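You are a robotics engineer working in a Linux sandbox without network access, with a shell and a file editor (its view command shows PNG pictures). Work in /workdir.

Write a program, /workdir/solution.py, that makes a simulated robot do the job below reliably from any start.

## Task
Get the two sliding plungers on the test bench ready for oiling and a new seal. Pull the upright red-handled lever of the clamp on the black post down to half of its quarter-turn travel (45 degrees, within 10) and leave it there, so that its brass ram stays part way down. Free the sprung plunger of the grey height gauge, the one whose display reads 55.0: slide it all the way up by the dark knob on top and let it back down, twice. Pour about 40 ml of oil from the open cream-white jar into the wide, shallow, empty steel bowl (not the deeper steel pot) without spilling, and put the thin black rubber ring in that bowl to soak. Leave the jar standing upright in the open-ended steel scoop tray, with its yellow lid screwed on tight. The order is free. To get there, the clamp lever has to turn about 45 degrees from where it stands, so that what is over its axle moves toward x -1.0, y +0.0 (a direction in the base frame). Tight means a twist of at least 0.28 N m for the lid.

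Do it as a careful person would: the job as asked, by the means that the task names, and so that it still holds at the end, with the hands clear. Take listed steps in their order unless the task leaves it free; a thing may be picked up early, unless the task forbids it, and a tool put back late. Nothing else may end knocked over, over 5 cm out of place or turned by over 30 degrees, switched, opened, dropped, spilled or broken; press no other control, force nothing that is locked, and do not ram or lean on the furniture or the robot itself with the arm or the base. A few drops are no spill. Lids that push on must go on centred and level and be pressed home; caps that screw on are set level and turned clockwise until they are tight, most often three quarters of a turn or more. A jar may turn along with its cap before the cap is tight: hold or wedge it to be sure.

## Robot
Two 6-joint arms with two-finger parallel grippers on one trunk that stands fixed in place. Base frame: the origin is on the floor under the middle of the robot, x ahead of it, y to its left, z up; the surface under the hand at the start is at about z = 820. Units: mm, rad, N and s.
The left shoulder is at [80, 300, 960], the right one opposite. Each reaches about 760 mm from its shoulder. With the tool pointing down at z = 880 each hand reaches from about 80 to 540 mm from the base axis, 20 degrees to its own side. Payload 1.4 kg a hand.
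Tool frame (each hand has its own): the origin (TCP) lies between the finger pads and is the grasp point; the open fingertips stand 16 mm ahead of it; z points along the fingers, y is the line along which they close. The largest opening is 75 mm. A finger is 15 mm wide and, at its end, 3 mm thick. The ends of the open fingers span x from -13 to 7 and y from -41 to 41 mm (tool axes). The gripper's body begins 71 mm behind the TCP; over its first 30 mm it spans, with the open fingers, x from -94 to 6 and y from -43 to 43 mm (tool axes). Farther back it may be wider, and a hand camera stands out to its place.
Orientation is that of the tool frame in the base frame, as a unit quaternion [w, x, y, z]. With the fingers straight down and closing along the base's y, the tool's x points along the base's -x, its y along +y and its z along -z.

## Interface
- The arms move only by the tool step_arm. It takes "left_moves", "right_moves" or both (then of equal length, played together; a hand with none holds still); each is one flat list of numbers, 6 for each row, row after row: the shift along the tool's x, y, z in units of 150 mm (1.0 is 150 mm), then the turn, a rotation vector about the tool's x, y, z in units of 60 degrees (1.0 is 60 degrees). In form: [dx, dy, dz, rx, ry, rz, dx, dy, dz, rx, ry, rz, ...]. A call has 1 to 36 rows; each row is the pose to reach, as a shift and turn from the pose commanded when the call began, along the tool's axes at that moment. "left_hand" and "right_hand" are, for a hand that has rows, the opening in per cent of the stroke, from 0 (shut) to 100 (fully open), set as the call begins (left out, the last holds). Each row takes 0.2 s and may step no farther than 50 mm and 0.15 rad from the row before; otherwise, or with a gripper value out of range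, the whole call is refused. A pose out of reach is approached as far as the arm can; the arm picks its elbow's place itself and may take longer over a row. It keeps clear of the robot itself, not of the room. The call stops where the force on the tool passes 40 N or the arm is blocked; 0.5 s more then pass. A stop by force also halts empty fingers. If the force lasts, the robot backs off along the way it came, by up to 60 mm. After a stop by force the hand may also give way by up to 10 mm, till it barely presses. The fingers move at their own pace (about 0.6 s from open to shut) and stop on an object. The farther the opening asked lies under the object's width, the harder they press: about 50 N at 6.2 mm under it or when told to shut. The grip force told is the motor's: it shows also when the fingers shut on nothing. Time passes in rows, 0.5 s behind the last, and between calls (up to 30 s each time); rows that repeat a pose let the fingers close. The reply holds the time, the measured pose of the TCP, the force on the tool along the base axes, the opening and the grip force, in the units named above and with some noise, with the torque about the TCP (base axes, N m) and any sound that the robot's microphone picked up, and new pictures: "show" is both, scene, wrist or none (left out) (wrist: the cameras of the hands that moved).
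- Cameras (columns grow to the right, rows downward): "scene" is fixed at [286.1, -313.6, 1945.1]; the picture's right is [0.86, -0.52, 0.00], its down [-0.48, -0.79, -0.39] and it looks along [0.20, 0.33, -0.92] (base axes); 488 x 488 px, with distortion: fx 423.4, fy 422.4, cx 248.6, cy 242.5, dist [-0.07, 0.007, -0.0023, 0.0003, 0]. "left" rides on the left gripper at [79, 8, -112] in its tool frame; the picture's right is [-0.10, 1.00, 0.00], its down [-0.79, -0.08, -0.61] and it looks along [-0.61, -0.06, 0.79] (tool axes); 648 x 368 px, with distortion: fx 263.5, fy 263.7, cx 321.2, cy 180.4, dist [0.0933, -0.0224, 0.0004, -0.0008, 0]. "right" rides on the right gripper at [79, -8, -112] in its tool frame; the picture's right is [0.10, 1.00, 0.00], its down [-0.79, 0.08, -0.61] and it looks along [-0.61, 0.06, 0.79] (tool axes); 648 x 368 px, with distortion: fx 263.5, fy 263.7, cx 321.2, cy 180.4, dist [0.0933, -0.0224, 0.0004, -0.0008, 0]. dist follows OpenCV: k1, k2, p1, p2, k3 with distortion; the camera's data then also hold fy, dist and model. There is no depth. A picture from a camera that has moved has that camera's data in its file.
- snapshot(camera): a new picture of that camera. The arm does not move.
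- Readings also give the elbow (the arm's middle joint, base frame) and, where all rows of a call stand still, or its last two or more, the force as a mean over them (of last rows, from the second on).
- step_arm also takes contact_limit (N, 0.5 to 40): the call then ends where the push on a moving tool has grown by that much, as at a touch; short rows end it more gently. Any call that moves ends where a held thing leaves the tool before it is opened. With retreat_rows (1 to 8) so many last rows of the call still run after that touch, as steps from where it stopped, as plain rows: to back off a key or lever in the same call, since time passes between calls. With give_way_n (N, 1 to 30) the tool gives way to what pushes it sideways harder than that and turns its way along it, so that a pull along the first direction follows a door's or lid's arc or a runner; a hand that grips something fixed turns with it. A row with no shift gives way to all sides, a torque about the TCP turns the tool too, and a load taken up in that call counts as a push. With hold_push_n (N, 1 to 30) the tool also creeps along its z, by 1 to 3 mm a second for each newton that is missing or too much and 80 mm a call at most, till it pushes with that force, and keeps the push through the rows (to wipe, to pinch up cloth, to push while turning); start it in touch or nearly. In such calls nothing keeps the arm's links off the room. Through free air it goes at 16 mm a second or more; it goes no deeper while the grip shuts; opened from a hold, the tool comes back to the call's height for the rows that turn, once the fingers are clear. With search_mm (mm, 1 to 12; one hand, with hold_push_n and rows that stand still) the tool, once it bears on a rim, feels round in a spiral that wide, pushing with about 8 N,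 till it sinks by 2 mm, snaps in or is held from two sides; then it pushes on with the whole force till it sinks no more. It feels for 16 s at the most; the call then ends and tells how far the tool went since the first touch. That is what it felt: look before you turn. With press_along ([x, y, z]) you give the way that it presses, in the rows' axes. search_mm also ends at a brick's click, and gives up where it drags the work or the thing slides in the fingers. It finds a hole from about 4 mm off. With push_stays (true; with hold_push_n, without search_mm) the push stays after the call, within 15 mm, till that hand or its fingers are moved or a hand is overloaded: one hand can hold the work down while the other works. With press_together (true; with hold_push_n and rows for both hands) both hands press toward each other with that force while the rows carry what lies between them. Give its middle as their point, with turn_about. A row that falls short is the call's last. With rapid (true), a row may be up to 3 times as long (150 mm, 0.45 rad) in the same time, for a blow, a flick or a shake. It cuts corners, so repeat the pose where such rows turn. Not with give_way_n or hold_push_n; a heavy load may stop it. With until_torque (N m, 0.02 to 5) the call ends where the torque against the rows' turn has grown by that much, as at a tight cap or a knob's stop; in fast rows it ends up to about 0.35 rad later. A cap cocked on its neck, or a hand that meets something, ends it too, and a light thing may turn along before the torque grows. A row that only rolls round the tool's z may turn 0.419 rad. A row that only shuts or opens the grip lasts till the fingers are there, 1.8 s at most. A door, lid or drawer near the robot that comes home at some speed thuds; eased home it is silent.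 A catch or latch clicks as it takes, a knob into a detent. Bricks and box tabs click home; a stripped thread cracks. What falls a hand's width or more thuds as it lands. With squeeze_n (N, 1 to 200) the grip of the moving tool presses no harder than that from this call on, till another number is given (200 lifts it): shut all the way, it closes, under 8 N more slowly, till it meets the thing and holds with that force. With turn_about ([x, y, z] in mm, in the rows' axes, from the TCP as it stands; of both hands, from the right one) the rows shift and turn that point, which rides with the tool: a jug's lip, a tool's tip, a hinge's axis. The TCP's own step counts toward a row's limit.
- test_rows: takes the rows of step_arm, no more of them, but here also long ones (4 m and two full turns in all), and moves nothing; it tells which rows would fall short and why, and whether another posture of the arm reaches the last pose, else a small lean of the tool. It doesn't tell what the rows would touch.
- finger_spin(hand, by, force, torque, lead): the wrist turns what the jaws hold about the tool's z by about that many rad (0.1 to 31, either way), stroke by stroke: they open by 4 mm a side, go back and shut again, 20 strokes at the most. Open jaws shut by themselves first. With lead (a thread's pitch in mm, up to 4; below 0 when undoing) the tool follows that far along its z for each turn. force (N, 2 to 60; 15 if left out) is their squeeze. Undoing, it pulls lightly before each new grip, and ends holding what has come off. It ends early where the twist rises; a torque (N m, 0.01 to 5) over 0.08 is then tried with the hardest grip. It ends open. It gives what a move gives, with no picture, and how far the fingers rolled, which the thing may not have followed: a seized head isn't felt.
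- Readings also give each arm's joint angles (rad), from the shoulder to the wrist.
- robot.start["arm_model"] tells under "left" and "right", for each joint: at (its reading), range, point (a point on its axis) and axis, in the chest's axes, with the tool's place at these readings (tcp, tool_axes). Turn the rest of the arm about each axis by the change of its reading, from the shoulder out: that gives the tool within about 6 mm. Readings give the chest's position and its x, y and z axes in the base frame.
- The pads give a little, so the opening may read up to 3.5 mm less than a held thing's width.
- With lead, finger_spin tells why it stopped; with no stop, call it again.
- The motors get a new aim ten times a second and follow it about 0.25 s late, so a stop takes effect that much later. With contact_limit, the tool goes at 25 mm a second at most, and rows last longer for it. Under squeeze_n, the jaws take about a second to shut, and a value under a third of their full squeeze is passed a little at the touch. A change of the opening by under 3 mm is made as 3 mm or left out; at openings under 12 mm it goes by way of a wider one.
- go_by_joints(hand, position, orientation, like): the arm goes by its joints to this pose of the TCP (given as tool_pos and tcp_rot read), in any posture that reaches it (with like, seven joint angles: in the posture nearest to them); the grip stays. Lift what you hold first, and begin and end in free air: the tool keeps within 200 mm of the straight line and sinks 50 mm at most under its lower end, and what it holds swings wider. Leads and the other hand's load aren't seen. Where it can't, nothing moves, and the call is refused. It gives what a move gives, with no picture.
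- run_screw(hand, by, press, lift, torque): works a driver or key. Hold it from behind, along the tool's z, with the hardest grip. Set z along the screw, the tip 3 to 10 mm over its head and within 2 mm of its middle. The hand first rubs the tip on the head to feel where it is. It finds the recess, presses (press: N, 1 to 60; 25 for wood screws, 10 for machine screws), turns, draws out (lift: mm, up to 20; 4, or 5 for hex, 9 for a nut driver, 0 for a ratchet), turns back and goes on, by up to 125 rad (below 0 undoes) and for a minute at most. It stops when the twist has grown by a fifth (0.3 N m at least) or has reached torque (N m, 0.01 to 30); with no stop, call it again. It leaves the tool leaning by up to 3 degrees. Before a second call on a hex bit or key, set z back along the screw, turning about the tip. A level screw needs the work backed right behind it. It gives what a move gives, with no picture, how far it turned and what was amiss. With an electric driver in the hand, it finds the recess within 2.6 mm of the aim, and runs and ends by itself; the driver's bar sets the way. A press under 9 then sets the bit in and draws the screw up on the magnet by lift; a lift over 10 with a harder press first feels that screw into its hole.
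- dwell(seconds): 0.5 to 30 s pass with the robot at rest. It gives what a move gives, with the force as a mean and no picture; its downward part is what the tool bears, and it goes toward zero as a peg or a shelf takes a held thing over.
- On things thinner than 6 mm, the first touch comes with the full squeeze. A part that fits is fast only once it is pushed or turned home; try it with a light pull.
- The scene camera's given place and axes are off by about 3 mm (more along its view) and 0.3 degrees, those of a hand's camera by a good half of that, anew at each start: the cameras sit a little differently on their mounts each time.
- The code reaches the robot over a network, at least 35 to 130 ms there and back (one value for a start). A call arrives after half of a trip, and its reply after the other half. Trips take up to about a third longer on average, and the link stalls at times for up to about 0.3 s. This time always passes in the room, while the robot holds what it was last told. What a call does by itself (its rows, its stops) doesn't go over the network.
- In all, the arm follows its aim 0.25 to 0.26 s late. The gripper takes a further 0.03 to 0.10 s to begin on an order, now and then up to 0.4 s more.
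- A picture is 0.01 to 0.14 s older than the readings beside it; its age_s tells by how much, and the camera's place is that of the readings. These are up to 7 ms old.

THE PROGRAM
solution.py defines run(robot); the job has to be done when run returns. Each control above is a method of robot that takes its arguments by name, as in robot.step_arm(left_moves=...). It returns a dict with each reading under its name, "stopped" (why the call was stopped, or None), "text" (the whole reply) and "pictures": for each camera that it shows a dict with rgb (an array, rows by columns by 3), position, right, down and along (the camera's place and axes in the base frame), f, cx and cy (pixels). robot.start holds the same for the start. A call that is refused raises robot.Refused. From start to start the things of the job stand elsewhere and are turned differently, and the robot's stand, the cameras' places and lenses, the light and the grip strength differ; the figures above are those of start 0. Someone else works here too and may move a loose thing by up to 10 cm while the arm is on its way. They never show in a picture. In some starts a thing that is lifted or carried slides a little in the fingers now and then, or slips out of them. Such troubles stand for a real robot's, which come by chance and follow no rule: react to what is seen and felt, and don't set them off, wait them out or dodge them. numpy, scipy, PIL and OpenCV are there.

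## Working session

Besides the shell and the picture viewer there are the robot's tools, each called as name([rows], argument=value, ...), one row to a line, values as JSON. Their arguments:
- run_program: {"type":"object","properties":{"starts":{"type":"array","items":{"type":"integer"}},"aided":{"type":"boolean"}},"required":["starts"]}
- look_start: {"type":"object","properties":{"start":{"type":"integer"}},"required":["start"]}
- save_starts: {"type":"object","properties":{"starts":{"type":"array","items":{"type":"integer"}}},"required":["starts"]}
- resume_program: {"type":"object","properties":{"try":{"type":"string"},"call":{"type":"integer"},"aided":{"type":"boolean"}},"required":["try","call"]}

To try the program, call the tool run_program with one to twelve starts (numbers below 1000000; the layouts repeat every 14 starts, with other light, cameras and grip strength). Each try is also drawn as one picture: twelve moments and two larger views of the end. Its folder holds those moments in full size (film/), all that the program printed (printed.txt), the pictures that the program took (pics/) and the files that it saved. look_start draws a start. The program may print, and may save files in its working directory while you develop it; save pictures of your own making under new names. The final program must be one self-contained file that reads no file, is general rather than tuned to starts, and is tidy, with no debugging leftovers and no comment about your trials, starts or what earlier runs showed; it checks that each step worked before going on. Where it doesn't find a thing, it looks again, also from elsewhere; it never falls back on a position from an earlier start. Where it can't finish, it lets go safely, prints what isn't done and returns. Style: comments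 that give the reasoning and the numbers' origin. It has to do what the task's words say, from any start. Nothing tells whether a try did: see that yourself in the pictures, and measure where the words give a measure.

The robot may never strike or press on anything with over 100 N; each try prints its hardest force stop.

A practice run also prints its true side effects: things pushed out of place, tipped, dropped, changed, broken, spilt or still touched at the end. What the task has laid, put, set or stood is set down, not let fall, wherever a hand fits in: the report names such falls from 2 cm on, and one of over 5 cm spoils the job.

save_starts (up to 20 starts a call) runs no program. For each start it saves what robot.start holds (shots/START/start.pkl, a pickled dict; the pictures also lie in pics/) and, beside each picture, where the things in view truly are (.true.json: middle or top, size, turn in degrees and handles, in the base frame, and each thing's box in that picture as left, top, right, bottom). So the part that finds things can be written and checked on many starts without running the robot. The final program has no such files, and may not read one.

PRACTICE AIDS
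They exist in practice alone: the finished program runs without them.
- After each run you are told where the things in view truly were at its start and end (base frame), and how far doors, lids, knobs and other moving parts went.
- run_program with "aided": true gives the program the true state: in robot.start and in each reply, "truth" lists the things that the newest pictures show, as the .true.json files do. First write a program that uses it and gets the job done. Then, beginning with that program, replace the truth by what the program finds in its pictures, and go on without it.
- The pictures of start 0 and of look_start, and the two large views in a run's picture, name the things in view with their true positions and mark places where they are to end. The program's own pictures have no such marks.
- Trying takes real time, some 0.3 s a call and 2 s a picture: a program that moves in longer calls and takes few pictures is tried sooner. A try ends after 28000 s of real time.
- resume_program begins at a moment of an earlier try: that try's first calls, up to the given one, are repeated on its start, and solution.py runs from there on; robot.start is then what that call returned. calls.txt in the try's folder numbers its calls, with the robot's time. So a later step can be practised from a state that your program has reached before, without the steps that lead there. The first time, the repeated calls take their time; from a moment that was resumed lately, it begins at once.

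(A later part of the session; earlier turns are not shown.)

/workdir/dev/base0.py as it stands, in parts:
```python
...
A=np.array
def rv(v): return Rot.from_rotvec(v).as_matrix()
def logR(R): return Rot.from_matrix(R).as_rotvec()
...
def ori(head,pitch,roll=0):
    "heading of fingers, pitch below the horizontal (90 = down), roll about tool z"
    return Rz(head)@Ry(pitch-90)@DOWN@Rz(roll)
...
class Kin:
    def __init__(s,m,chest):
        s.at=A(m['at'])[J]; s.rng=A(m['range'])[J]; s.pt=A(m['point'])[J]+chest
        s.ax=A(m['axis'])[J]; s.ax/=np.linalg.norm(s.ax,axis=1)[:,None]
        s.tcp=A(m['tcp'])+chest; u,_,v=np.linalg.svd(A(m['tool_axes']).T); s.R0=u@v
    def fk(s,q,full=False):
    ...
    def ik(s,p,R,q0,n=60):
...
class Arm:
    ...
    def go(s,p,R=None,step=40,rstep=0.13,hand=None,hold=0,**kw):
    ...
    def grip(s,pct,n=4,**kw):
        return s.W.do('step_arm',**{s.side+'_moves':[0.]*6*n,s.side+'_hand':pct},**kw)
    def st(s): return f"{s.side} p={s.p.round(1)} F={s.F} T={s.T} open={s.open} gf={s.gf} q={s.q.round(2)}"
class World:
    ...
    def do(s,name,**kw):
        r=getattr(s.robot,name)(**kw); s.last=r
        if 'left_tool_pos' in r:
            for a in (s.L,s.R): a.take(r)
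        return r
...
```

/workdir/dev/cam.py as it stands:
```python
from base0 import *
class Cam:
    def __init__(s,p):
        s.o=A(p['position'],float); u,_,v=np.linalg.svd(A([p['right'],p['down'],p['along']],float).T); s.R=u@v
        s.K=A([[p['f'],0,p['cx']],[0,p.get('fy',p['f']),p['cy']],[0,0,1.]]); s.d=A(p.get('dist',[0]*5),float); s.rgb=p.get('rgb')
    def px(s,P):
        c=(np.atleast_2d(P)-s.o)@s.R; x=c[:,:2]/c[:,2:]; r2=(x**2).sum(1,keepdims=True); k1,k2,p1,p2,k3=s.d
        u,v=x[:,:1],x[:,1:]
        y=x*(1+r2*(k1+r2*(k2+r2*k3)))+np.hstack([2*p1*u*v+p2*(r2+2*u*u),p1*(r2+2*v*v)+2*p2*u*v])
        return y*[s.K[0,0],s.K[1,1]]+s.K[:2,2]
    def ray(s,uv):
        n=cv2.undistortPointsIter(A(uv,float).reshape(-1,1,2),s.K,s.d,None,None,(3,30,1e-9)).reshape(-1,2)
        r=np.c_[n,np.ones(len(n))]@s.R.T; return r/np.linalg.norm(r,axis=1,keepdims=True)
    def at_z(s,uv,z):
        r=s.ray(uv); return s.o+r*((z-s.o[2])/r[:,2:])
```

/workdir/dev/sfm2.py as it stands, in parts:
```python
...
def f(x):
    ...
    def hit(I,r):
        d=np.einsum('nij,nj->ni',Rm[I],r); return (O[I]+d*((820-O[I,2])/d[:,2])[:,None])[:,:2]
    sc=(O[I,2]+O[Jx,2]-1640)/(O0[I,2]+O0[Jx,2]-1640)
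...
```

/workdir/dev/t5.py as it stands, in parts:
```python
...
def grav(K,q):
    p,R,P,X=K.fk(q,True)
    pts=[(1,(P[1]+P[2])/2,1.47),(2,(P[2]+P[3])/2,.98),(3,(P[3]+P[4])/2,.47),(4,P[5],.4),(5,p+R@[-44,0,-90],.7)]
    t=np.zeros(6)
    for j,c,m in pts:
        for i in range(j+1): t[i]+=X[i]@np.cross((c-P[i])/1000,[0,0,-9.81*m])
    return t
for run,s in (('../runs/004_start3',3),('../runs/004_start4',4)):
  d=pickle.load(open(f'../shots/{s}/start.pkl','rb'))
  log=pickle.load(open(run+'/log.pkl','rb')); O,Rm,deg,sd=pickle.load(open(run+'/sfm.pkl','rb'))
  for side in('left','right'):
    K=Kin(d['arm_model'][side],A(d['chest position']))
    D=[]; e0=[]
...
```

```bash
cd /workdir/dev; cat > t6.py <<'E'
from cam import *
import sys,itertools
from scipy.optimize import least_squares
np.set_printoptions(precision=1,suppress=True,linewidth=190)
exec(open('t5.py').read().split('for run,s in')[0])
np.set_printoptions(precision=1,suppress=True,linewidth=190)
sets=[]
for run,s in (('../runs/004_start3',3),('../runs/004_start4',4)):
  d=pickle.load(open(f'../shots/{s}/start.pkl','rb'))
  log=pickle.load(open(run+'/log.pkl','rb')); O,Rm,deg,sd=pickle.load(open(run+'/sfm.pkl','rb'))
  for side in('left','right'):
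    K=Kin(d['arm_model'][side],A(d['chest position'])); Js=[];Es=[]
    for i,e in enumerate(log):
        if e['cam']!=side: continue
        c=Cam(e['pic']); p,R,q,o=e['arms'][side]; pf,Rf,P,X=K.fk(q,True); g=grav(K,q)
        col=lambda ax,pt:np.r_[np.cross(ax,c.o-pt)*np.pi/180,ax*4]
        tr=lambda v:np.r_[v,0,0,0]
        C=[col(X[j],P[j]) for j in range(6)]+[col(X[j],P[j])*g[j] for j in (1,2,3,4)]
        C+=[tr(R[:,k]) for k in range(3)]+[col(R[:,k],c.o) for k in range(3)]
        L=np.eye(3); Ls=[L]
        for j in range(5): L=L@rv(K.ax[j]*(q[j]-K.at[j])); Ls.append(L)
        for L in Ls: C+=[tr(L[:,k]) for k in range(3)]
        for k in range(3): C+=[col(np.eye(3)[k],P[0])]
        Js.append(A(C).T); Es.append(np.r_[O[i]-c.o,np.degrees(logR(Rm[i]@c.R.T))*4])
    sets.append((np.vstack(Js),np.concatenate(Es)))
for links in [(0,),(1,),(2,),(3,),(4,),(5,),(0,1),(0,3),(0,4),(0,5),(0,1,2,3,4,5)]:
    sg=np.r_[[4]*6,.1,.3,.3,1,[2]*3,[.2]*3,np.repeat([10 if l in links else 2 if l==0 else 1e-3 for l in range(6)],3),.01,.01,.3]
    out=[]
    for Jm,E in sets:
        Js=Jm*sg/.5; x=np.linalg.solve(Js.T@Js+np.eye(len(sg)),Js.T@E/.5); out.append(((Js@x-E/.5)**2).sum()+x@x)
        if len(links) in(1,6) and links[0]==0: print('     ',(x*sg)[:34])
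    print(links,A(out))
E
python3 t6.py
```

```text
      [ 1.3 -0.1 -1.3  2.6  2.8 -1.6  0.   0.3 -0.1  1.  -0.3  0.5 -3.3  0.1  0.  -0.   8.6 -1.4 -0.5  0.  -0.  -0.   0.  -0.   0.   0.  -0.  -0.   0.  -0.   0.   0.  -0.   0. ]
      [ 0.1 -0.7 -1.  -0.1  1.1 -0.2  0.1  0.2  0.1  1.6  1.1  0.3  0.1 -0.1 -0.2 -0.  -7.2  1.7  0.6  0.  -0.   0.   0.  -0.   0.   0.  -0.  -0.   0.  -0.  -0.   0.  -0.  -0. ]
      [ -0.   -0.5  -1.4  -2.8   0.8   1.9   0.1   0.3   0.    1.1   0.2  -1.7  -1.5  -0.1   0.2   0.  -10.    0.9   1.9   0.   -0.    0.    0.   -0.    0.    0.   -0.   -0.    0.   -0.    0.
   0.   -0.    0. ]
      [ 0.7 -0.7 -0.8  3.2  1.4  4.2  0.   0.1  0.3  1.5 -1.9 -2.   1.2 -0.4 -0.2  0.  16.8 -2.2 -4.4 -0.   0.  -0.  -0.   0.  -0.  -0.   0.   0.  -0.   0.  -0.  -0.   0.  -0. ]
(0,) [378.9 235.9 218.7 238.9]
(1,) [378.6 244.6 238.5 305.8]
(2,) [385.  247.8 238.2 308. ]
(3,) [372.2 242.4 238.4 309.1]
(4,) [382.1 242.  238.7 305. ]
(5,) [382.4 247.3 241.4 308.1]
(0, 1) [362.6 230.5 214.8 238.5]
(0, 3) [356.6 228.2 213.7 238.4]
(0, 4) [364.5 228.3 215.1 235.6]
(0, 5) [365.4 233.8 217.4 237.7]
      [ 1.2 -0.1  0.1  2.3  2.7 -1.7  0.   0.1  0.   1.   0.1  0.9 -0.   0.1  0.  -0.   8.3 -0.2 -2.3 -2.7 -0.3 -2.3  0.3 -0.3  1.1  4.4 -0.3  2.   0.1 -0.3  1.4  0.1 -1.1  2.8]
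      [ 0.1 -0.8 -0.6 -0.2  1.1 -0.2  0.1  0.2  0.2  1.5  1.1  0.3 -0.1 -0.1 -0.2 -0.  -7.5  1.3  0.4 -1.3 -0.   0.4 -0.  -0.   0.5  1.9 -0.   0.1 -0.  -0.  -2.6 -0.   0.5  1.4]
      [ -0.1  -0.7  -1.1  -2.3   0.7   1.9   0.1   0.2   0.1   1.2   0.3  -1.5  -0.1  -0.1   0.2   0.  -10.    1.5   0.4  -0.7  -0.5   0.4   0.7  -0.4   0.1   0.9  -0.4  -2.1  -0.3  -0.5   0.5
  -0.3   0.7   1.2]
      [ 0.7 -0.7 -0.6  2.2  1.4  4.2  0.1  0.3  0.2  1.4 -2.  -2.1 -0.1 -0.4 -0.2  0.1 16.9 -2.4 -1.6 -1.4 -0.1 -1.6 -0.  -0.1  0.1  1.4 -0.1  3.8  0.2 -0.1 -2.2  0.2  0.7 -0.3]
(0, 1, 2, 3, 4, 5) [346.4 222.6 211.1 234. ]
```

```bash
cd /workdir/dev; cat > e3.py <<'E'
def run(robot):
    np.set_printoptions(precision=1,suppress=True,linewidth=150)
    W=World(robot); L,R=W.L,W.R
    f=open('out.txt','w'); P=lambda *a:print(*a,file=f,flush=True)
    a=L; K=a.kin; st={'q':K.at.copy()}
    def qq(): return K.ik(a.p,a.R,a.q)[0]
    def cmd(q,n=1,hold=0,**kw):
        p0,R0=K.fk(st['q']); rows=[]
        for i in list(range(1,n+1))+[n]*hold:
            p,Rr=K.fk(st['q']+(q-st['q'])*i/n); rows+=list(R0.T@(p-p0)/150)+list(logR(R0.T@Rr)/(np.pi/3))
        r=W.do('step_arm',left_moves=[float(x) for x in rows],**kw); st['q']=q.copy(); return r
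    def show(t):
        p,Rr,Pp,X=K.fk(a.q,True); tau=np.cross(X,p-Pp)@a.F/1000+X@a.T
        P(t,'lag mrad',(st['q']-qq())*1000,'tau',np.round(tau*10,1))
    q0=K.ik(A([330,330,990.]),ori(0,70),a.q)[0]
    cmd(q0,8); show('arr')
    for t in (.5,.5,1,3): W.do('dwell',seconds=t); show('dw')
    for sg in (1,-1,1,-1):
        d=sg*A([.1,.1,.1,.1,.1,.1]); cmd(q0+d,3); cmd(q0,4 if sg>0 else 8); show('from %d'%sg)
        for t in (.5,2): W.do('dwell',seconds=t); show('  dw')
    for k in list(range(1,8))+list(range(6,-8,-1)):
        cmd(q0+k*.003); show('step %d'%k)
    for name,p,o in (('far',[600,250,1080.],ori(0,15)),('low',[450,420,900.],ori(15,40)),('near',[280,330,940.],ori(0,90))):
        q1=K.ik(A([400,330,1050.]),ori(0,45),a.q)[0]; cmd(q1,12)
        q1=K.ik(A(p),o,a.q)[0]; cmd(q1,12)
        for sg in (1,-1):
            d=sg*A([.04]*6); cmd(q1+d,2); cmd(q1,3,2); show(name+' from %d'%sg)
    # touch the table
    q1=K.ik(A([300,420,880.]),ori(20,90),a.q)[0]; cmd(q1,10,left_hand=20); P(a.st())
    r=a.go(a.p-[0,0,70],step=4,contact_limit=8); P(r['text'][:400]); P(a.st())
    W.do('dwell',seconds=1); P(a.st())
    for k in range(3): a.go(a.p+[0,0,3]); P(a.st())
    a.go(a.p+[0,0,20]); P(a.st())
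    r=a.go(a.p-[0,0,40],step=2,contact_limit=4); P(r['stopped']); P(a.st())
    r=a.grip(20,10,hold_push_n=10); P(r['text'][:400]); P(a.st())
    W.do('dwell',seconds=1); P(a.st())
    a.go(a.p+[0,0,20]); P(a.st())
    r=robot.snapshot(camera='left'); P(r.keys())
E
cat base0.py e3.py > ../solution.py
```

```text
(no output)
```

run_program(starts=[2])

```text
start 2: the program ran to its end; ended at 106 s after 72 calls; force stops 0; side effects: none; picture: runs/005_start2/film.png
truly, at the start (base frame, mm): clamp lever middle [688.0, -258.0, 1068.0], turned to 0.0 degrees (shut 0.0, open 90.0); gauge lifting knob middle [670.0, 60.0, 1030.0], slid to -0.0 (shut 0.0, open 40.0); rubber o-ring middle [288.0, -158.0, 822.0], turned 100.0 degrees; weigh bowl top [425.0, -175.0, 824.0], turned 166.0 degrees; assembly oil jar middle [503.0, -40.0, 864.0], turned 101.0 degrees; weighing bowl middle [425.0, -175.0, 848.0], turned 166.0 degrees; steel scoop tray top [454.0, 217.0, 822.0], turned 73.0 degrees; steel scoop tray middle [442.0, 195.0, 855.0], turned 73.0 degrees; water pot middle [650.0, -380.0, 865.0], turned 180.0 degrees; lid middle [390.0, 30.0, 827.0], turned -180.0 degrees; clamp ram middle [660.0, -230.0, 982.0], slid to 0.0 (shut 0.0, open 33.0); marker cap middle [623.0, -110.0, 830.0], turned -10.0 degrees; sponge middle [630.0, -495.0, 836.0]; capped sample valve middle [628.0, 336.0, 862.0], turned -180.0 degrees; dust cap middle [628.0, 384.0, 889.0], turned -180.0 degrees; capped sample valve middle [628.0, 384.0, 862.0], turned -180.0 degrees
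truly, at the end (base frame, mm): clamp lever middle [688.0, -258.0, 1068.0], turned to 0.0 degrees (shut 0.0, open 90.0); gauge lifting knob middle [670.0, 60.0, 1030.0], slid to -0.0 (shut 0.0, open 40.0); rubber o-ring middle [288.0, -158.0, 822.0], turned 100.0 degrees; weigh bowl top [425.0, -175.0, 824.0], turned 166.0 degrees; assembly oil jar middle [503.0, -40.0, 864.0], turned 101.0 degrees; weighing bowl middle [425.0, -175.0, 848.0], turned 166.0 degrees; steel scoop tray top [454.0, 217.0, 822.0], turned 73.0 degrees; steel scoop tray middle [442.0, 195.0, 855.0], turned 73.0 degrees; water pot middle [650.0, -380.0, 865.0], turned 180.0 degrees; clamp ram middle [660.0, -230.0, 982.0], slid to 0.0 (shut 0.0, open 33.0); marker cap middle [623.0, -110.0, 830.0], turned -10.0 degrees; sponge middle [630.0, -495.0, 836.0]; capped sample valve middle [628.0, 432.0, 862.0], turned -180.0 degrees; capped sample valve middle [628.0, 384.0, 862.0], turned -180.0 degrees; dust cap middle [628.0, 432.0, 889.0], turned -180.0 degrees; dust cap middle [628.0, 384.0, 889.0], turned -180.0 degrees
truly, parts that move: clamp lever turns from 0 (shut) to 90 (open) degrees: 0 at the start, 0 to 0 on the way, 0 at the end; gauge lifting knob slides from 0 (shut) to 40 (open) mm: -0 at the start, -0 to -0 on the way, -0 at the end; clamp ram slides from 0 (shut) to 33 (open) mm: 0 at the start, 0 to 0 on the way, 0 at the end; tally button slides from 0 (shut) to 4 (open) mm: -0 at the start, -0 to -0 on the way, -0 at the end; tally zero button slides from 0 (shut) to 4 (open) mm: -0 at the start, -0 to -0 on the way, -0 at the end
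STOP stopped in row 16 (left hand): the force on the tool changed by as much as was asked; the commanded pose now lies on the row's line, as far along as the tool got
STOP stopped in row 18 (left hand): the force on the tool changed by as much as was asked; the commanded pose now lies on the row's line, as far along as the tool got
```

```bash
cd /workdir; cat $(ls -d runs/* | tail -1)/out.txt
```

```text
arr lag mrad [-1.9 -7.3 -4.8  1.  -4.9 -7. ] tau [ 3.4  2.1  2.5  0.  -1.9  1.7]
dw lag mrad [-1.6 -7.7 -4.4  1.  -4.8 -6.6] tau [ 3.8  3.2  1.8 -1.8 -2.1  1. ]
dw lag mrad [-1.6 -7.7 -4.   0.6 -4.8 -6.6] tau [ 2.5  2.7  0.6 -2.4 -1.4  0.8]
dw lag mrad [-1.6 -8.1 -3.3  0.3 -4.8 -6.7] tau [ 1.2  3.6  3.9 -0.4 -0.5  0.8]
dw lag mrad [-1.2 -6.8 -3.9  1.5 -4.4 -6.3] tau [0.1 4.4 4.9 0.4 0.3 0.6]
from 1 lag mrad [-1.1 -8.9 -9.6 -4.7 -5.6 -3.7] tau [ 2.1  7.7 16.4  8.  -1.   1.2]
  dw lag mrad [-0.7 -9.  -9.2 -5.1 -5.4 -3.4] tau [ 1.9  3.1  3.3  0.5 -0.9  0.8]
  dw lag mrad [-0.6 -7.9 -9.5 -3.9 -5.2 -3.4] tau [ 2.2  3.7  2.6 -0.4 -1.2  1. ]
from -1 lag mrad [0.6 8.1 4.7 6.3 0.7 2.1] tau [ -2.7  -5.3 -13.1  -6.9   1.5  -0.9]
  dw lag mrad [1.9 7.7 3.8 5.4 2.9 3.1] tau [-6.1 -2.6 -1.6  0.3  3.5 -1.6]
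  dw lag mrad [1.4 7.  4.  5.9 2.7 2.6] tau [-1.3 -5.2 -3.6  1.1  0.5 -0.7]
from 1 lag mrad [ -6.   -4.9 -10.   -1.8  -8.8 -10.2] tau [ 1.7  5.7  8.9  3.1 -0.8  0.4]
  dw lag mrad [-5.6 -4.9 -9.5 -2.2 -8.6 -9.9] tau [ 2.8  2.8  1.1 -1.  -1.   0.3]
  dw lag mrad [ -5.5  -3.5 -10.6  -0.6  -8.4  -9.8] tau [ 2.   1.4 -1.5 -2.1 -1.1  0.2]
from -1 lag mrad [0.6 8.2 0.2 6.8 0.6 4.2] tau [ -0.6  -5.9 -12.4  -5.6   0.1  -0.5]
  dw lag mrad [-0.3  7.4 -0.8  6.2  0.1  3.5] tau [ 0.1 -2.6 -4.7 -2.  -0.4 -0.4]
  dw lag mrad [ 0.3  8.8 -2.   6.   0.3  4.1] tau [-3.5 -1.7 -1.1  0.4  1.7 -0.8]
step 1 lag mrad [2.6 8.4 1.8 7.6 3.8 2.3] tau [ 0.2  0.2  8.4  7.  -0.2  0.5]
step 2 lag mrad [5.2 8.7 2.8 5.2 5.6 5.3] tau [-1.7 -3.2 -3.1 -0.3  0.8 -0.2]
step 3 lag mrad [5.9 5.9 2.9 4.5 8.8 8.3] tau [-3.7  1.4 11.8  8.8  3.  -2.1]
step 4 lag mrad [3.4 6.6 2.2 4.2 4.4 3. ] tau [ 0.1  2.6 12.5  8.7  0.2  0.9]
step 5 lag mrad [3.7 9.1 1.  8.2 4.5 6. ] tau [-1.9 -3.9 -7.3 -3.3  1.   0. ]
step 6 lag mrad [0.6 8.3 3.9 7.2 3.4 7.7] tau [-2.2 -1.2  0.3  1.1  1.5 -1. ]
step 7 lag mrad [2.2 1.7 1.2 5.5 5.2 3.7] tau [-0.8  0.3  4.8  3.8  0.4 -0.5]
step 6 lag mrad [ 0.8 -0.7 -0.8  0.8  2.6  2.2] tau [ 1.2 -1.6 -1.8 -0.2 -1.  -0.1]
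step 5 lag mrad [-0.7 -3.3 -5.   2.4  0.5  0.5] tau [ 0.3  2.9  0.7 -1.8 -0.1  0.2]
step 4 lag mrad [-1.7 -6.5 -7.8 -0.6 -2.  -0.6] tau [ 1.   3.5  7.   3.4 -0.4  0.2]
step 3 lag mrad [-4.6 -9.2 -9.7 -3.  -5.1 -5.5] tau [ 1.5  5.8  7.3  1.5 -0.4 -0.1]
step 2 lag mrad [-1.4 -9.4 -7.4 -2.3 -3.6 -7.2] tau [ 2.9  5.2  7.2  1.6 -1.6  0.9]
step 1 lag mrad [ -5.1  -2.4 -10.6   1.2  -6.2  -5.2] tau [ 0.8  1.4  1.8  0.5 -0.5  0.7]
step 0 lag mrad [ -7.3  -5.6  -6.5  -2.4 -10.3  -7.3] tau [ 1.9  0.7 -8.1 -7.8 -0.7  0.2]
step -1 lag mrad [-3.2 -2.8 -8.5  1.3 -6.2 -8.7] tau [ 1.   2.5 -1.5 -3.7 -0.6  0.4]
step -2 lag mrad [ -5.8  -6.2 -10.4  -2.3 -10.4  -7.1] tau [ 2.2  4.4  4.4  0.  -1.1  0.7]
step -3 lag mrad [-3.1 -7.2 -9.3 -5.9 -6.1 -1.7] tau [ 2.2  1.4  2.4  1.4 -1.1  0.7]
step -4 lag mrad [-4.2 -9.5 -9.4 -7.1 -4.2 -5.8] tau [ 4.2  4.2  6.2  2.2 -2.4  1. ]
step -5 lag mrad [ -8.1  -7.7 -12.3  -4.4  -9.9  -7.5] tau [ 2.9  4.4  7.6  3.2 -1.2  0.7]
step -6 lag mrad [ -5.6  -4.6 -12.3  -0.7  -6.6  -4.5] tau [ 0.  -0.1 -2.6 -1.5  0.1  0.8]
step -7 lag mrad [ -1.4  -8.  -10.9  -4.5  -3.6  -7.7] tau [ 1.3  4.6  6.4  2.1 -0.6  0.5]
far from 1 lag mrad [ -5.3 -15.8 -12.9  -6.9 -13.4  -8.8] tau [ 2.3  6.5  6.   3.2 -0.5  0.2]
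far from -1 lag mrad [ 3.2  9.4 -3.3 12.3  6.6  5. ] tau [ -1.1 -11.6  -5.7  -2.1   0.2  -0.6]
low from 1 lag mrad [ -3.3  -7.6  -9.8 -11.6  -3.2  -7.7] tau [ 1.2 10.5 10.4  4.7 -0.8  0.3]
low from -1 lag mrad [ 4.3  9.7 -2.2 14.6  7.2  6.3] tau [-1.9 -5.2 -6.6 -3.2  0.6 -0.5]
near from 1 lag mrad [ -2.7  -8.6 -10.9  -2.1  -4.4  -6.8] tau [-1.1  4.   3.1 -1.7  1.3 -0.1]
near from -1 lag mrad [2.  5.2 4.1 2.1 5.4 8. ] tau [-2.8 -2.9 -2.2  0.7  1.7 -0.5]
left p=[297.  418.2 880.4] F=[-2.7 -0.9 -0.3] T=[-0.   0.1 -0.1] open=15.0 gf=0.1 q=[-0.4  0.2  2.   0.9  1.6 -0.1]
time: 92.4
left_tool_pos: [300.3, 419.7, 836.3]
left_tcp_rot: [0.002, -0.171, 0.985, 0.001]
left_force: [-0.7, -0.6, 0.2]
left_torque: [0.01, 0.06, 0.0]
left_opening: 15.0
left_gripper_force: 0.2
left_joint angles: [-0.445, 0.302, 0.0, 2.075, 0.761, 1.573, -0.101]
left_elbow: [149.1, 342.1, 1211.9]
right_tool_pos: [397.9, -299.1, 884.4]
right_tcp_rot: [0.001, -0.002, 1.0, 0.004]
right_force: [-0.2
left p=[300.3 419.7 836.3] F=[-0.7 -0.6  0.2] T=[0.  0.1 0. ] open=15.0 gf=0.2 q=[-0.4  0.3  2.1  0.8  1.6 -0.1]
left p=[300.3 419.5 836.3] F=[-0.2  0.1  0.7] T=[-0.  0. -0.] open=15.0 gf=0.0 q=[-0.4  0.3  2.1  0.8  1.6 -0.1]
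left p=[299.6 419.  836.7] F=[-1.4 -1.8 -0.5] T=[ 0.  -0.1  0. ] open=15.0 gf=0.1 q=[-0.4  0.3  2.1  0.8  1.6 -0.1]
left p=[297.7 418.2 837.4] F=[ 0.  -0.1 -0.9] T=[ 0. -0. -0.] open=15.0 gf=0.0 q=[-0.4  0.3  2.1  0.8  1.6 -0.1]
left p=[298.5 418.9 839.7] F=[ 3.   1.3 -3.3] T=[ 0. -0.  0.] open=15.0 gf=0.0 q=[-0.4  0.3  2.1  0.8  1.6 -0.1]
left p=[298.1 418.4 859.5] F=[-1.6 -0.4 -2.1] T=[ 0.  -0.1  0. ] open=15.0 gf=0.0 q=[-0.4  0.3  2.   0.9  1.6 -0.1]
stopped in row 18 (left hand): the force on the tool changed by as much as was asked; the commanded pose now lies on the row's line, as far along as the tool got
left p=[301.9 420.  835.8] F=[1.  0.3 1.3] T=[-0.1  0.1 -0.1] open=15.0 gf=0.0 q=[-0.4  0.3  2.1  0.8  1.6 -0.1]
time: 103.8
left_tool_pos: [302.1, 420.3, 834.3]
left_tcp_rot: [0.006, -0.173, 0.985, 0.003]
left_force: [-1.1, 0.0, 11.4]
left_mean force: [-0.77, -0.46, 9.51]
left_torque: [-0.03, 0.02, 0.0]
left_opening: 14.9
left_gripper_force: 0.1
left_joint angles: [-0.443, 0.305, 0.0, 2.079, 0.745, 1.573, -0.098]
left_elbow: [150.0, 343.0, 1212.0]
right_tool_pos: [397.9, -299.1, 884.4]
right_tcp_rot: [0.001
left p=[302.1 420.3 834.3] F=[-1.1  0.  11.4] T=[-0.  0.  0.] open=14.9 gf=0.1 q=[-0.4  0.3  2.1  0.7  1.6 -0.1]
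left p=[302.1 420.3 834.3] F=[-0.4 -0.6 11.5] T=[ 0.  -0.  -0.1] open=14.9 gf=0.1 q=[-0.4  0.3  2.1  0.7  1.6 -0.1]
left p=[297.5 418.1 836.8] F=[-1.2 -1.1 -1.5] T=[ 0.  -0.1 -0. ] open=15.0 gf=0.0 q=[-0.4  0.3  2.1  0.8  1.6 -0.1]
dict_keys(['stopped', 'text', 'taken', 'pictures'])
```

```bash
cd /workdir/dev; cat > core.py <<'E'
import cv2
import numpy as np
from scipy.spatial.transform import Rotation

BENCH = 820.0                       # height of the bench top, from the task
UP = np.array([0.0, 0.0, 1.0])


class Trouble(Exception):
    """A step could not be done or could not be confirmed."""


# ------------------------------------------------------------------ geometry

def vec(*v):
    return np.array(v, float)


def unit(v):
    return v / np.linalg.norm(v, axis=-1, keepdims=True)


def norm(v):
    return float(np.linalg.norm(v))


def turn(rotvec):
    return Rotation.from_rotvec(rotvec).as_matrix()


def rotvec(R):
    return Rotation.from_matrix(R).as_rotvec()


def yaw(deg):
    return turn(UP * np.radians(deg))


def level(deg):
    """The level unit vector with this heading."""
    return yaw(deg)[:, 0]


def heading(v):
    return float(np.degrees(np.arctan2(v[1], v[0])))


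def at_height(p, h):
    """The point h mm over the bench, above or below p."""
    return vec(p[0], p[1], BENCH + h)


def aim(head, pitch, roll=0.0):
    """Tool axes for fingers with this heading and pitch (90 is straight down)."""
    return yaw(head) @ turn([0, np.radians(pitch - 90), 0]) @ np.diag([-1.0, 1, -1]) @ yaw(roll)


def as_axes(columns):
    u, _, v = np.linalg.svd(np.array(columns, float).T)
    return u @ v


def circle(centre, radius, axis=UP, n=72):
    a = unit(np.cross([0.0, 1.0, 0.0], axis))
    t = np.linspace(0, 2 * np.pi, n, endpoint=False)[:, None]
    return centre + radius * (np.cos(t) * a + np.sin(t) * np.cross(axis, a))


def ease(n):
    """n fractions up to 1 that start and end slowly, so that nothing sloshes."""
    return (1 - np.cos(np.pi * np.arange(1, n + 1) / n)) / 2


# ---------------------------------------------------------------------- arms

JOINTS = [0, 1, 3, 4, 5, 6]         # the third of the seven listed joints is fixed
# How far each joint trails its command because of friction (rad).
TRAIL = vec(3.5, 7, 6, 4.5, 5.5, 5.5) / 1000
# How far each joint yields to its load behind the motor's encoder (rad per N m).
FLEX = np.radians([0, 0.045, 0.22, 0.1, 1.1, 0])
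LINK_KG = vec(1.47, 0.98, 0.47, 0.4, 0.7)      # rough masses, used only with FLEX
# An arm's unknown errors and their likely sizes: six joint zeros, the place of its
# foot, and the shift and turn of the camera on its mount.
ARM_SIGMA = np.r_[np.radians([1.5, 1, 1, 4, 4, 4]), 12, 12, 5, 1.5, 1.5, 1.5, np.radians([0.2] * 3)]


class Arm:
    """One arm: its kinematics as read and as they truly are, and its latest state."""

    def __init__(self, robot, side):
        self.robot, self.side = robot, side
        self.out = 1 if side == "left" else -1      # sign of y on this arm's side
        model, chest = robot.start["arm_model"][side], vec(*robot.start["chest position"])
        self.zero = np.array(model["at"])[JOINTS]
        self.limits = np.array(model["range"])[JOINTS]
        self.points = np.array(model["point"])[JOINTS] + chest
        self.axes = unit(np.array(model["axis"])[JOINTS])
        self.tcp, self.tool = np.array(model["tcp"]) + chest, as_axes(model["tool_axes"])
        self.errors = np.zeros(len(ARM_SIGMA))
        self.lean = np.zeros(6)     # -1 to 1: which way each joint last dragged its friction
        self.read(robot.start)
        # Where the camera sits in the tool frame, by the readings.
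        picture = robot.start["pictures"][side]
        p, R = self.chain(self.q)[:2]
        self.eye = R.T @ (picture["position"] - p)
        self.eye_axes = R.T @ as_axes([picture[k] for k in ("right", "down", "along")])

    def chain(self, q):
        """The tool's pose and every joint's point and axis at the angles q."""
        R, t = np.eye(3), np.zeros(3)
        points, axes = np.empty((6, 3)), np.empty((6, 3))
        for i, step in enumerate(turn(self.axes * (q - self.zero)[:, None])):
            points[i], axes[i] = R @ self.points[i] + t, R @ self.axes[i]
            t, R = t + R @ (self.points[i] - step @ self.points[i]), R @ step
        return R @ self.tcp + t, R @ self.tool, points, axes

    def sag(self, q):
        """How far the joints yield to the arm's weight."""
        p, R, P, axes = self.chain(q)
        centres = np.vstack([(P[1:4] + P[2:5]) / 2, P[5], p + R @ [-44, 0, -90]])
        levers = (centres[None] - P[:, None]) / 1000
        beyond = np.arange(1, 6)[None] >= np.arange(6)[:, None]
        moments = np.cross((levers * (beyond * LINK_KG)[..., None]).sum(1), -9.81 * UP)
        return FLEX * (axes * moments).sum(1)

    def true_pose(self, q):
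        p, R = self.chain(q + self.errors[:6] + self.sag(q))[:2]
        return p + self.errors[6:9], R

    def angles(self, p, R, q):
        """Angles near q at which the ideal arm has this pose, and the miss in mm."""
        for _ in range(40):
            now, axes_now, P, axes = self.chain(q)
            miss = np.r_[(p - now) / 200, rotvec(R @ axes_now.T)]
            if np.abs(miss).max() < 5e-5:
                break
            J = np.vstack([np.cross(axes, now - P).T / 200, axes.T])
            step = np.linalg.solve(J.T @ J + 1e-3 * np.eye(6), J.T @ miss)
            q = np.clip(q + step * min(1, 0.4 / np.abs(step).max()),
                        self.limits[:, 0] - 0.1, self.limits[:, 1] + 0.1)
        return q, 200 * norm(miss)

    def solve(self, p, R, near=None):
        """The readings at which the tool truly has this pose, or None if out of reach."""
        near = self.q if near is None else near
        q, miss = self.angles(p - self.errors[6:9], R, near + self.errors[:6])
        q = q - self.errors[:6] - self.sag(q)
        return q if miss < 0.5 and self.room(q) > 0.02 else None

    def room(self, q):
        """Distance to the nearest joint limit; a straight elbow counts as one, 0.3 rad early."""
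        low = self.limits[:, 0] + [0, 0, 0.3, 0, 0, 0]
        return float(np.minimum(q - low, self.limits[:, 1] - q).min())

    def read(self, reply):
        w, x, y, z = reply[self.side + "_tcp_rot"]
        self.q = self.angles(vec(*reply[self.side + "_tool_pos"]),
                             Rotation.from_quat([x, y, z, w]).as_matrix(),
                             np.array(reply[self.side + "_joint angles"])[JOINTS])[0]
        self.force = vec(*reply.get(self.side + "_mean force", reply[self.side + "_force"]))
        self.torque = vec(*reply[self.side + "_torque"])
        self.opening = reply[self.side + "_opening"]
        self.squeeze = reply[self.side + "_gripper_force"]

    @property
    def p(self):
        return self.true_pose(self.q)[0]

    @property
    def R(self):
        return self.true_pose(self.q)[1]

    def facing(self, p):
        """The heading from this arm's foot to p: the one that keeps the wrist straight."""
        return heading(p - self.points[0])

    def play(self, qs, opening=None, **options):
        """Send the joints through the angles qs, one row each. Returns the last reply."""
        qs = list(qs)
        while True:
            part, qs = qs[:36], qs[36:]
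            p0, R0 = self.chain(self.q + TRAIL * self.lean)[:2]
            rows, before = [], self.q
            for q in part:
                # Lead each joint by its friction, in the direction in which it moves.
                moved = np.abs(q - before) > 0.0012
                self.lean = np.where(moved, np.sign(q - before), self.lean)
                before = np.where(moved, q, before)
                p, R = self.chain(before + TRAIL * self.lean)[:2]
                rows += [*(R0.T @ (p - p0) / 150), *(rotvec(R0.T @ R) / (np.pi / 3))]
            call = {self.side + "_moves": [float(v) for v in rows], **options}
            if opening is not None:
                call[self.side + "_hand"] = float(np.clip(opening / 0.75, 0, 100))
            reply = self.robot.step_arm(**call)
            self.read(reply)
            if reply["stopped"]:
                self.lean = np.zeros(6)     # a stop takes the command back to the tool
            if reply["stopped"] or not qs:
                return reply

    def follow(self, poses, near=None):
        """The angles for a list of poses, or None if one of them is out of reach."""
        qs = [self.q if near is None else near]
        for p, R in poses:
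            qs.append(self.solve(p, R, qs[-1]))
            if qs[-1] is None:
                return None
        return qs[1:]

    def line(self, p, R=None, step=25.0, opening=None, hold=0, smooth=False, **options):
        """Move the tool straight to a pose, by at most `step` mm a row."""
        p0, R0 = self.true_pose(self.q)
        w = np.zeros(3) if R is None else rotvec(R0.T @ R)
        n = max(norm(p - p0) / step, norm(w) / min(0.1, step / 150), 1)
        parts = ease(int(np.ceil(1.6 * n))) if smooth else np.linspace(0, 1, int(np.ceil(n)) + 1)[1:]
        qs = self.follow([(p0 + f * (p - p0), R0 @ turn(f * w)) for f in parts])
        if qs is None:
            raise Trouble(f"the {self.side} hand cannot reach {np.round(p)}")
        return self.play(qs + qs[-1:] * hold, opening, **options)

    def sweep(self, q, start=None, step=35.0):
        """Evenly spaced angles from `start` to q, within the limits for a row."""
        start = self.q if start is None else start
        poses = [self.chain(start + f * (q - start))[:2] for f in np.linspace(0, 1, 9)]
        worst = max(max(norm(b[0] - a[0]) / step, norm(rotvec(a[1].T @ b[1])) / 0.105)
                    for a, b in zip(poses, poses[1:]))
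        n = max(1, int(np.ceil(8 * worst)))
        return [start + (q - start) * i / n for i in range(1, n + 1)]

    def settle(self, p, R, within=1.0, tries=5):
        """Nudge the sticky joints until the tool is this near the pose."""
        for _ in range(tries):
            if norm(self.p - p) < within and norm(rotvec(self.R.T @ R)) < 0.012 * within:
                break
            self.line(p, R)

    def grip(self, opening, rows=4, **options):
        return self.play([self.q] * rows, opening, **options)

    def look(self):
        """A new picture from this hand's camera."""
        return View(self.robot.snapshot(camera=self.side)["pictures"][self.side], self)


# ------------------------------------------------------------------- cameras

SCENE_SIGMA = np.r_[3, 3, 5, np.radians([0.3] * 3)]     # the task's figures


def finger_corners(opening, side):
    """Corners of one finger in the tool frame: a thin tip that widens to a broad root."""
    y = opening / 2
    return np.array([[x, side * (y + dy), z] for x, dy, z in [
        (7, 0, 16), (7, 3, 16), (-9, 0, 16), (-9, 3, 16),
        (7, 0, -60), (7, 24, -60), (-70, 0, -60), (-70, 24, -60)]])


class View:
    """A picture with its camera. A hand's picture also knows the posture it was taken in."""

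    def __init__(self, picture, arm=None, errors=None):
        self.rgb, self.arm = picture["rgb"], arm
        self.K = np.array([[picture["f"], 0, picture["cx"]],
                           [0, picture.get("fy", picture["f"]), picture["cy"]], [0, 0, 1.0]])
        self.dist = np.array(picture.get("dist", np.zeros(5)), float)
        self.given = (np.array(picture["position"], float),
                      as_axes([picture[k] for k in ("right", "down", "along")]))
        self.clear = np.full(self.rgb.shape[:2], 255, np.uint8)     # 0 where the own hand is
        if arm:
            R = self.given[1] @ arm.eye_axes.T
            self.q = arm.angles(self.given[0] - R @ arm.eye, R, arm.q)[0]
            self.bent = self.q + arm.sag(self.q)
            self.o, self.R = arm.eye, arm.eye_axes
            for side in (-1, 1):
                hull = cv2.convexHull(self.pixels(finger_corners(arm.opening, side)).astype(np.int32))
                cv2.fillConvexPoly(self.clear, hull, 0)
            self.clear[int(self.pixels(vec(-50, 0, -52))[0, 1]):] = 0
            self.clear = cv2.erode(self.clear, np.ones((11, 11), np.uint8))
        self.place(arm.errors if arm else np.zeros(6) if errors is None else errors)

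    def pose(self, errors):
        """The camera's true place and axes, given its arm's or its own errors."""
        if not self.arm:
            return self.given[0] + errors[:3], turn(errors[3:]) @ self.given[1]
        p, R = self.arm.chain(self.bent + errors[:6])[:2]
        return (p + errors[6:9] + R @ (self.arm.eye + errors[9:12]),
                R @ turn(errors[12:]) @ self.arm.eye_axes)

    def place(self, errors):
        self.o, self.R = self.pose(errors)

    def pixels(self, points):
        """Where points lie in the picture; those behind or far beside it land far outside."""
        c = (np.atleast_2d(points) - self.o) @ self.R
        x = c[..., :2] / np.maximum(c[..., 2:], 1e-3)
        r2 = np.minimum((x ** 2).sum(-1, keepdims=True), 3.0)
        k1, k2, p1, p2, k3 = self.dist
        x = np.clip(x, -20, 20)
        u, v = x[..., :1], x[..., 1:]
        x = x * (1 + r2 * (k1 + r2 * (k2 + r2 * k3))) + np.concatenate(
            [2 * p1 * u * v + p2 * (r2 + 2 * u * u), p1 * (r2 + 2 * v * v) + 2 * p2 * u * v], -1)
        return x * self.K.diagonal()[:2] + self.K[:2, 2]

    def rays(self, pixels):
        """Unit directions in the base frame through these pixels."""
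        flat = cv2.undistortPointsIter(np.array(pixels, float).reshape(-1, 1, 2), self.K, self.dist,
                                       None, None, (cv2.TERM_CRITERIA_COUNT, 20, 0)).reshape(-1, 2)
        return unit(np.c_[flat, np.ones(len(flat))] @ self.R.T)

    def on_plane(self, pixels, z):
        rays = self.rays(pixels)
        return self.o + rays * (z - self.o[2]) / rays[:, 2:]

    def sample(self, pixels, image=None):
        """The picture's values at an array of pixels, and which of them are in sight."""
        uv = np.asarray(pixels, np.float32)
        values = cv2.remap(self.rgb if image is None else image, uv, None, cv2.INTER_LINEAR,
                           borderMode=cv2.BORDER_REPLICATE)
        return values, cv2.remap(self.clear, uv, None, cv2.INTER_LINEAR) == 255


def plan_grid(x0, x1, y0, y1, z, step=1.0):
    """Points of a level grid; x runs down its rows and y along them."""
    x, y = np.meshgrid(np.arange(x0, x1, step), np.arange(y0, y1, step), indexing="ij")
    return np.dstack([x, y, np.full(x.shape, float(z))])


# --------------------------------------------------------------- calibration

def bench_marks(view):
    """Speckles of the bench top in one picture: their places, descriptors and pixels."""
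    grid = plan_grid(180, 640, -450, 450, BENCH)
    rgb, seen = view.sample(view.pixels(grid))
    if view.arm:    # far parts are too blurred, and dark ones are not bench
        seen &= (np.linalg.norm(grid - view.o, axis=2) < 480) & (rgb.max(2) > 60)
    weight, grey = seen.astype(np.float32), np.log(rgb.mean(2, dtype=np.float32) + 10)

    def blur(sigma):
        return cv2.GaussianBlur(grey * weight, (0, 0), sigma) / (cv2.GaussianBlur(weight, (0, 0), sigma) + 1e-4)

    grain = np.clip(128 + 1200 * (blur(0.8) - blur(5)) * weight, 0, 255).astype(np.uint8)
    inside = cv2.erode(seen.astype(np.uint8), np.ones((9, 9), np.uint8))
    keys, descriptors = cv2.SIFT_create(1500, contrastThreshold=0.02).detectAndCompute(grain, inside)
    if len(keys) < 20:
        return None
    places = grid[0, 0] + np.array([[k.pt[1], k.pt[0], 0] for k in keys])
    return places, descriptors, view.rays(view.pixels(places)) @ view.R


def shared_marks(a, b):
    """Camera-frame rays to the marks that two pictures share, or None."""
    apart = np.abs(a[0][:, None, :2] - b[0][None, :, :2]).max(2)
    unlike = (a[1] ** 2).sum(1)[:, None] + (b[1] ** 2).sum(1) - 2 * a[1] @ b[1].T
    unlike[apart > 90] = 1e9        # more than six degrees of error can shift a mark
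    best, second = np.partition(unlike, 1, axis=1)[:, :2].T
    i = np.flatnonzero((best < 0.75 ** 2 * second) & (second < 1e9))
    j = unlike[i].argmin(1)
    if len(i) < 15:
        return None
    H, agree = cv2.findHomography(a[0][i, :2], b[0][j, :2], cv2.RANSAC, 1.2)
    if H is None or len(set(j[agree.ravel() > 0])) < 15:
        return None
    keep = np.flatnonzero(agree)
    keep = keep[np.linspace(0, len(keep) - 1, min(40, len(keep))).astype(int)]
    return a[2][i[keep]], b[2][j[keep]]


def calibrate(views, arms):
    """Find the errors of both arms and of the scene camera that make all pictures agree on
    where the bench's speckles lie. Returns the scene camera's errors and, for each arm,
    how many of its pictures agree with others."""
    marks = [bench_marks(v) for v in views]
    pairs = [(i, j, shared_marks(marks[i], marks[j])) for i in range(len(views)) for j in range(i)
             if marks[i] and marks[j] and (views[i].arm or views[j].arm)]
    pairs = [pair for pair in pairs if pair[2]]
    if not pairs:
        return np.zeros(6), [0, 0]
    owner = [np.concatenate([[pair[k]] * len(pair[2][0]) for pair in pairs]) for k in (0, 1)]
    rays = [np.vstack([pair[2][k] for pair in pairs]) for k in (0, 1)]
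    sigma, n = np.r_[ARM_SIGMA, ARM_SIGMA, SCENE_SIGMA], len(ARM_SIGMA)
    share = {arms[0]: slice(0, n), arms[1]: slice(n, 2 * n), None: slice(2 * n, None)}
    # Each picture may also be a little off by itself: the joints have some play.
    play = np.r_[[0.6] * 3, np.radians([0.15] * 3)]

    def poses(x):
        return [v.pose((x * sigma)[share[v.arm]]) for v in views]

    def gaps(cameras, own):
        o = np.array([c[0] for c in cameras]) + own[:, :3] * play[:3]
        R = turn(own[:, 3:] * play[3:]) @ np.array([c[1] for c in cameras])
        hits = []
        for k, ray in zip(owner, rays):
            d = np.einsum("nij,nj->ni", R[k], ray)
            hits.append(o[k, :2] + d[:, :2] * ((BENCH - o[k, 2]) / d[:, 2])[:, None])
        # In proportion to the cameras' height, or sinking them all would shrink the gaps.
        return (hits[0] - hits[1]) * (nominal / (o[owner[0], 2] + o[owner[1], 2] - 2 * BENCH))[:, None]

    heights = np.array([v.given[0][2] - BENCH for v in views])
    nominal = heights[owner[0]] + heights[owner[1]]
    x, own = np.zeros(len(sigma)), np.zeros((len(views), 6))
    for k in range(14):
        cameras = poses(x)
        gap = gaps(cameras, own)
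        columns = [gaps(poses(x + d), own) - gap for d in 1e-3 * np.eye(len(x))]
        columns += [gaps(cameras, own + d.reshape(own.shape)) - gap for d in 1e-3 * np.eye(own.size)]
        J = np.array(columns).reshape(len(columns), -1).T / 1e-3
        miss = np.linalg.norm(gap, axis=1)
        weight = np.repeat(1 / (1 + (miss / max(1.0, 40 * 0.6 ** k)) ** 2), 2)
        step = np.linalg.solve(J.T @ (J * weight[:, None]) + np.eye(J.shape[1]),
                               J.T @ (weight * gap.ravel()) + np.r_[x, own.ravel()])
        x, own = x - step[:len(x)], own - step[len(x):].reshape(own.shape)
    errors = x * sigma
    for arm in arms:
        arm.errors = errors[share[arm]]
    for view in views:
        view.place(errors[share[view.arm]])
    good = np.bincount(np.concatenate([k[miss < 1.0] for k in owner]), minlength=len(views)) >= 40
    return errors[share[None]], [sum(g for g, v in zip(good, views) if v.arm is arm) for arm in arms]
E
cat > devlib.py <<'E'
import pickle,sys,os,time
from core import *
np.set_printoptions(precision=2,suppress=True,linewidth=170)
class FakeRobot:
    def __init__(s,start): s.start=start
def arms_of(s):
    r=FakeRobot(pickle.load(open(f'/workdir/shots/{s}/start.pkl','rb'))); return Arm(r,'left'),Arm(r,'right')
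def save(name,rgb,sc=1):
    if sc!=1: rgb=cv2.resize(rgb,None,fx=sc,fy=sc,interpolation=cv2.INTER_CUBIC)
    cv2.imwrite('/workdir/v/'+name+'.png',rgb[...,::-1] if rgb.ndim==3 else rgb)
def tile(ims,cols):
    h=max(i.shape[0] for i in ims); w=max(i.shape[1] for i in ims); rows=(len(ims)+cols-1)//cols
    M=np.zeros((rows*h,cols*w,3),np.uint8)
    for k,i in enumerate(ims): M[k//cols*h:k//cols*h+i.shape[0],k%cols*w:k%cols*w+i.shape[1]]=i if i.ndim==3 else i[...,None]
    return M
E
cat > t7.py <<'E'
from devlib import *
for run,s in (('../runs/004_start3',3),('../runs/004_start4',4)):
    log=pickle.load(open(run+'/log.pkl','rb')); O,Rm,deg,sd=pickle.load(open(run+'/sfm.pkl','rb'))
    L,R=arms_of(s); V=[]
    for e in log:
        a={'left':L,'right':R}.get(e['cam'])
        if a: a.q=e['arms'][e['cam']][2]
        V.append(View(e['pic'],a))
    if s==3:
        im=V[3].rgb.copy(); im[V[3].clear==0,0]+=60; im2=V[40].rgb.copy(); im2[V[40].clear==0,0]+=60; save('a',np.hstack([im,im2]))
    for k in (0,2):
        for a in(L,R): a.errors=np.zeros(15)
        for v in V: v.place(v.arm.errors if v.arm else np.zeros(6))
        t=time.time(); sub=[V[0]]+V[1+k::4]; se,good=calibrate(sub,[L,R]); print(s,time.time()-t,good,se)
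        for a in (L,R):
            print('  ',np.degrees(a.errors[:6]),a.errors[6:12]); E=[]
            for i,v in enumerate(V):
                if v.arm is a: v.place(a.errors); E.append(np.r_[v.o-O[i],np.degrees(rotvec(v.R@Rm[i].T))])
            print('     mean',np.mean(E,0),'sd',np.std(E,0))
E
python3 t7.py
```

```text
3 13.627508878707886 [np.int64(8), np.int64(8)] [ 0.18 -0.14  1.46  0.    0.    0.  ]
   [ 1.01 -0.46 -0.48  2.41  2.69 -1.69] [ 5.81 -0.26  1.61 -0.3  -0.2  -0.74]
     mean [-2.54  2.14  0.07  0.01  0.06  0.11] sd [0.7  0.98 0.79 0.22 0.09 0.14]
   [ 0.05 -0.52 -0.72 -0.57  0.95 -0.32] [-8.74  2.55  2.07  1.39  0.77 -1.39]
     mean [-1.81  0.74  0.47  0.01  0.12  0.09] sd [0.63 0.64 0.41 0.17 0.06 0.17]
3 14.00908875465393 [np.int64(8), np.int64(8)] [-0.12 -0.27 -0.82  0.   -0.    0.  ]
   [ 1.09 -0.28 -0.33  2.12  2.84 -1.68] [ 8.04  0.4   2.44 -0.27  0.27 -1.33]
     mean [0.22 2.69 0.01 0.04 0.1  0.06] sd [0.66 0.94 0.8  0.21 0.08 0.14]
   [ 0.13 -0.65 -1.03  0.02  0.79 -0.31] [-6.05  3.95  0.16  0.66  0.18 -0.27]
     mean [ 1.11  2.36 -0.06  0.1   0.1   0.17] sd [0.41 0.72 0.41 0.18 0.06 0.17]
4 13.699797868728638 [np.int64(8), np.int64(8)] [ 0.09  0.02  3.34  0.    0.   -0.  ]
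   [ 0.08 -0.4  -0.7  -3.01  0.76  1.93] [-13.5    1.98   3.93   0.48  -1.85  -0.75]
     mean [-3.42  0.46  0.1  -0.05  0.1  -0.15] sd [0.37 0.61 0.68 0.12 0.05 0.14]
   [ 0.4  -0.52 -0.81  2.65  1.11  4.15] [12.06 -2.37 -2.28 -1.44 -1.2  -0.1 ]
     mean [-4.56 -0.72  0.31 -0.01  0.09 -0.17] sd [0.73 0.72 0.42 0.19 0.09 0.16]
4 13.913902044296265 [np.int64(8), np.int64(8)] [-0.3   0.18  1.31  0.    0.   -0.  ]
   [ 0.05 -0.55 -0.32 -3.26  0.96  1.9 ] [-10.85  -0.22   4.14   0.22  -1.43  -1.12]
     mean [-0.93 -0.92  0.01  0.02  0.04 -0.1 ] sd [0.43 0.63 0.76 0.13 0.06 0.14]
   [ 0.55 -0.6  -0.96  3.07  1.01  4.17] [15.59 -2.66 -2.72 -1.52 -2.    0.9 ]
     mean [-1.33 -1.05  0.18  0.04  0.09 -0.05] sd [0.47 0.63 0.45 0.2  0.08 0.16]
```

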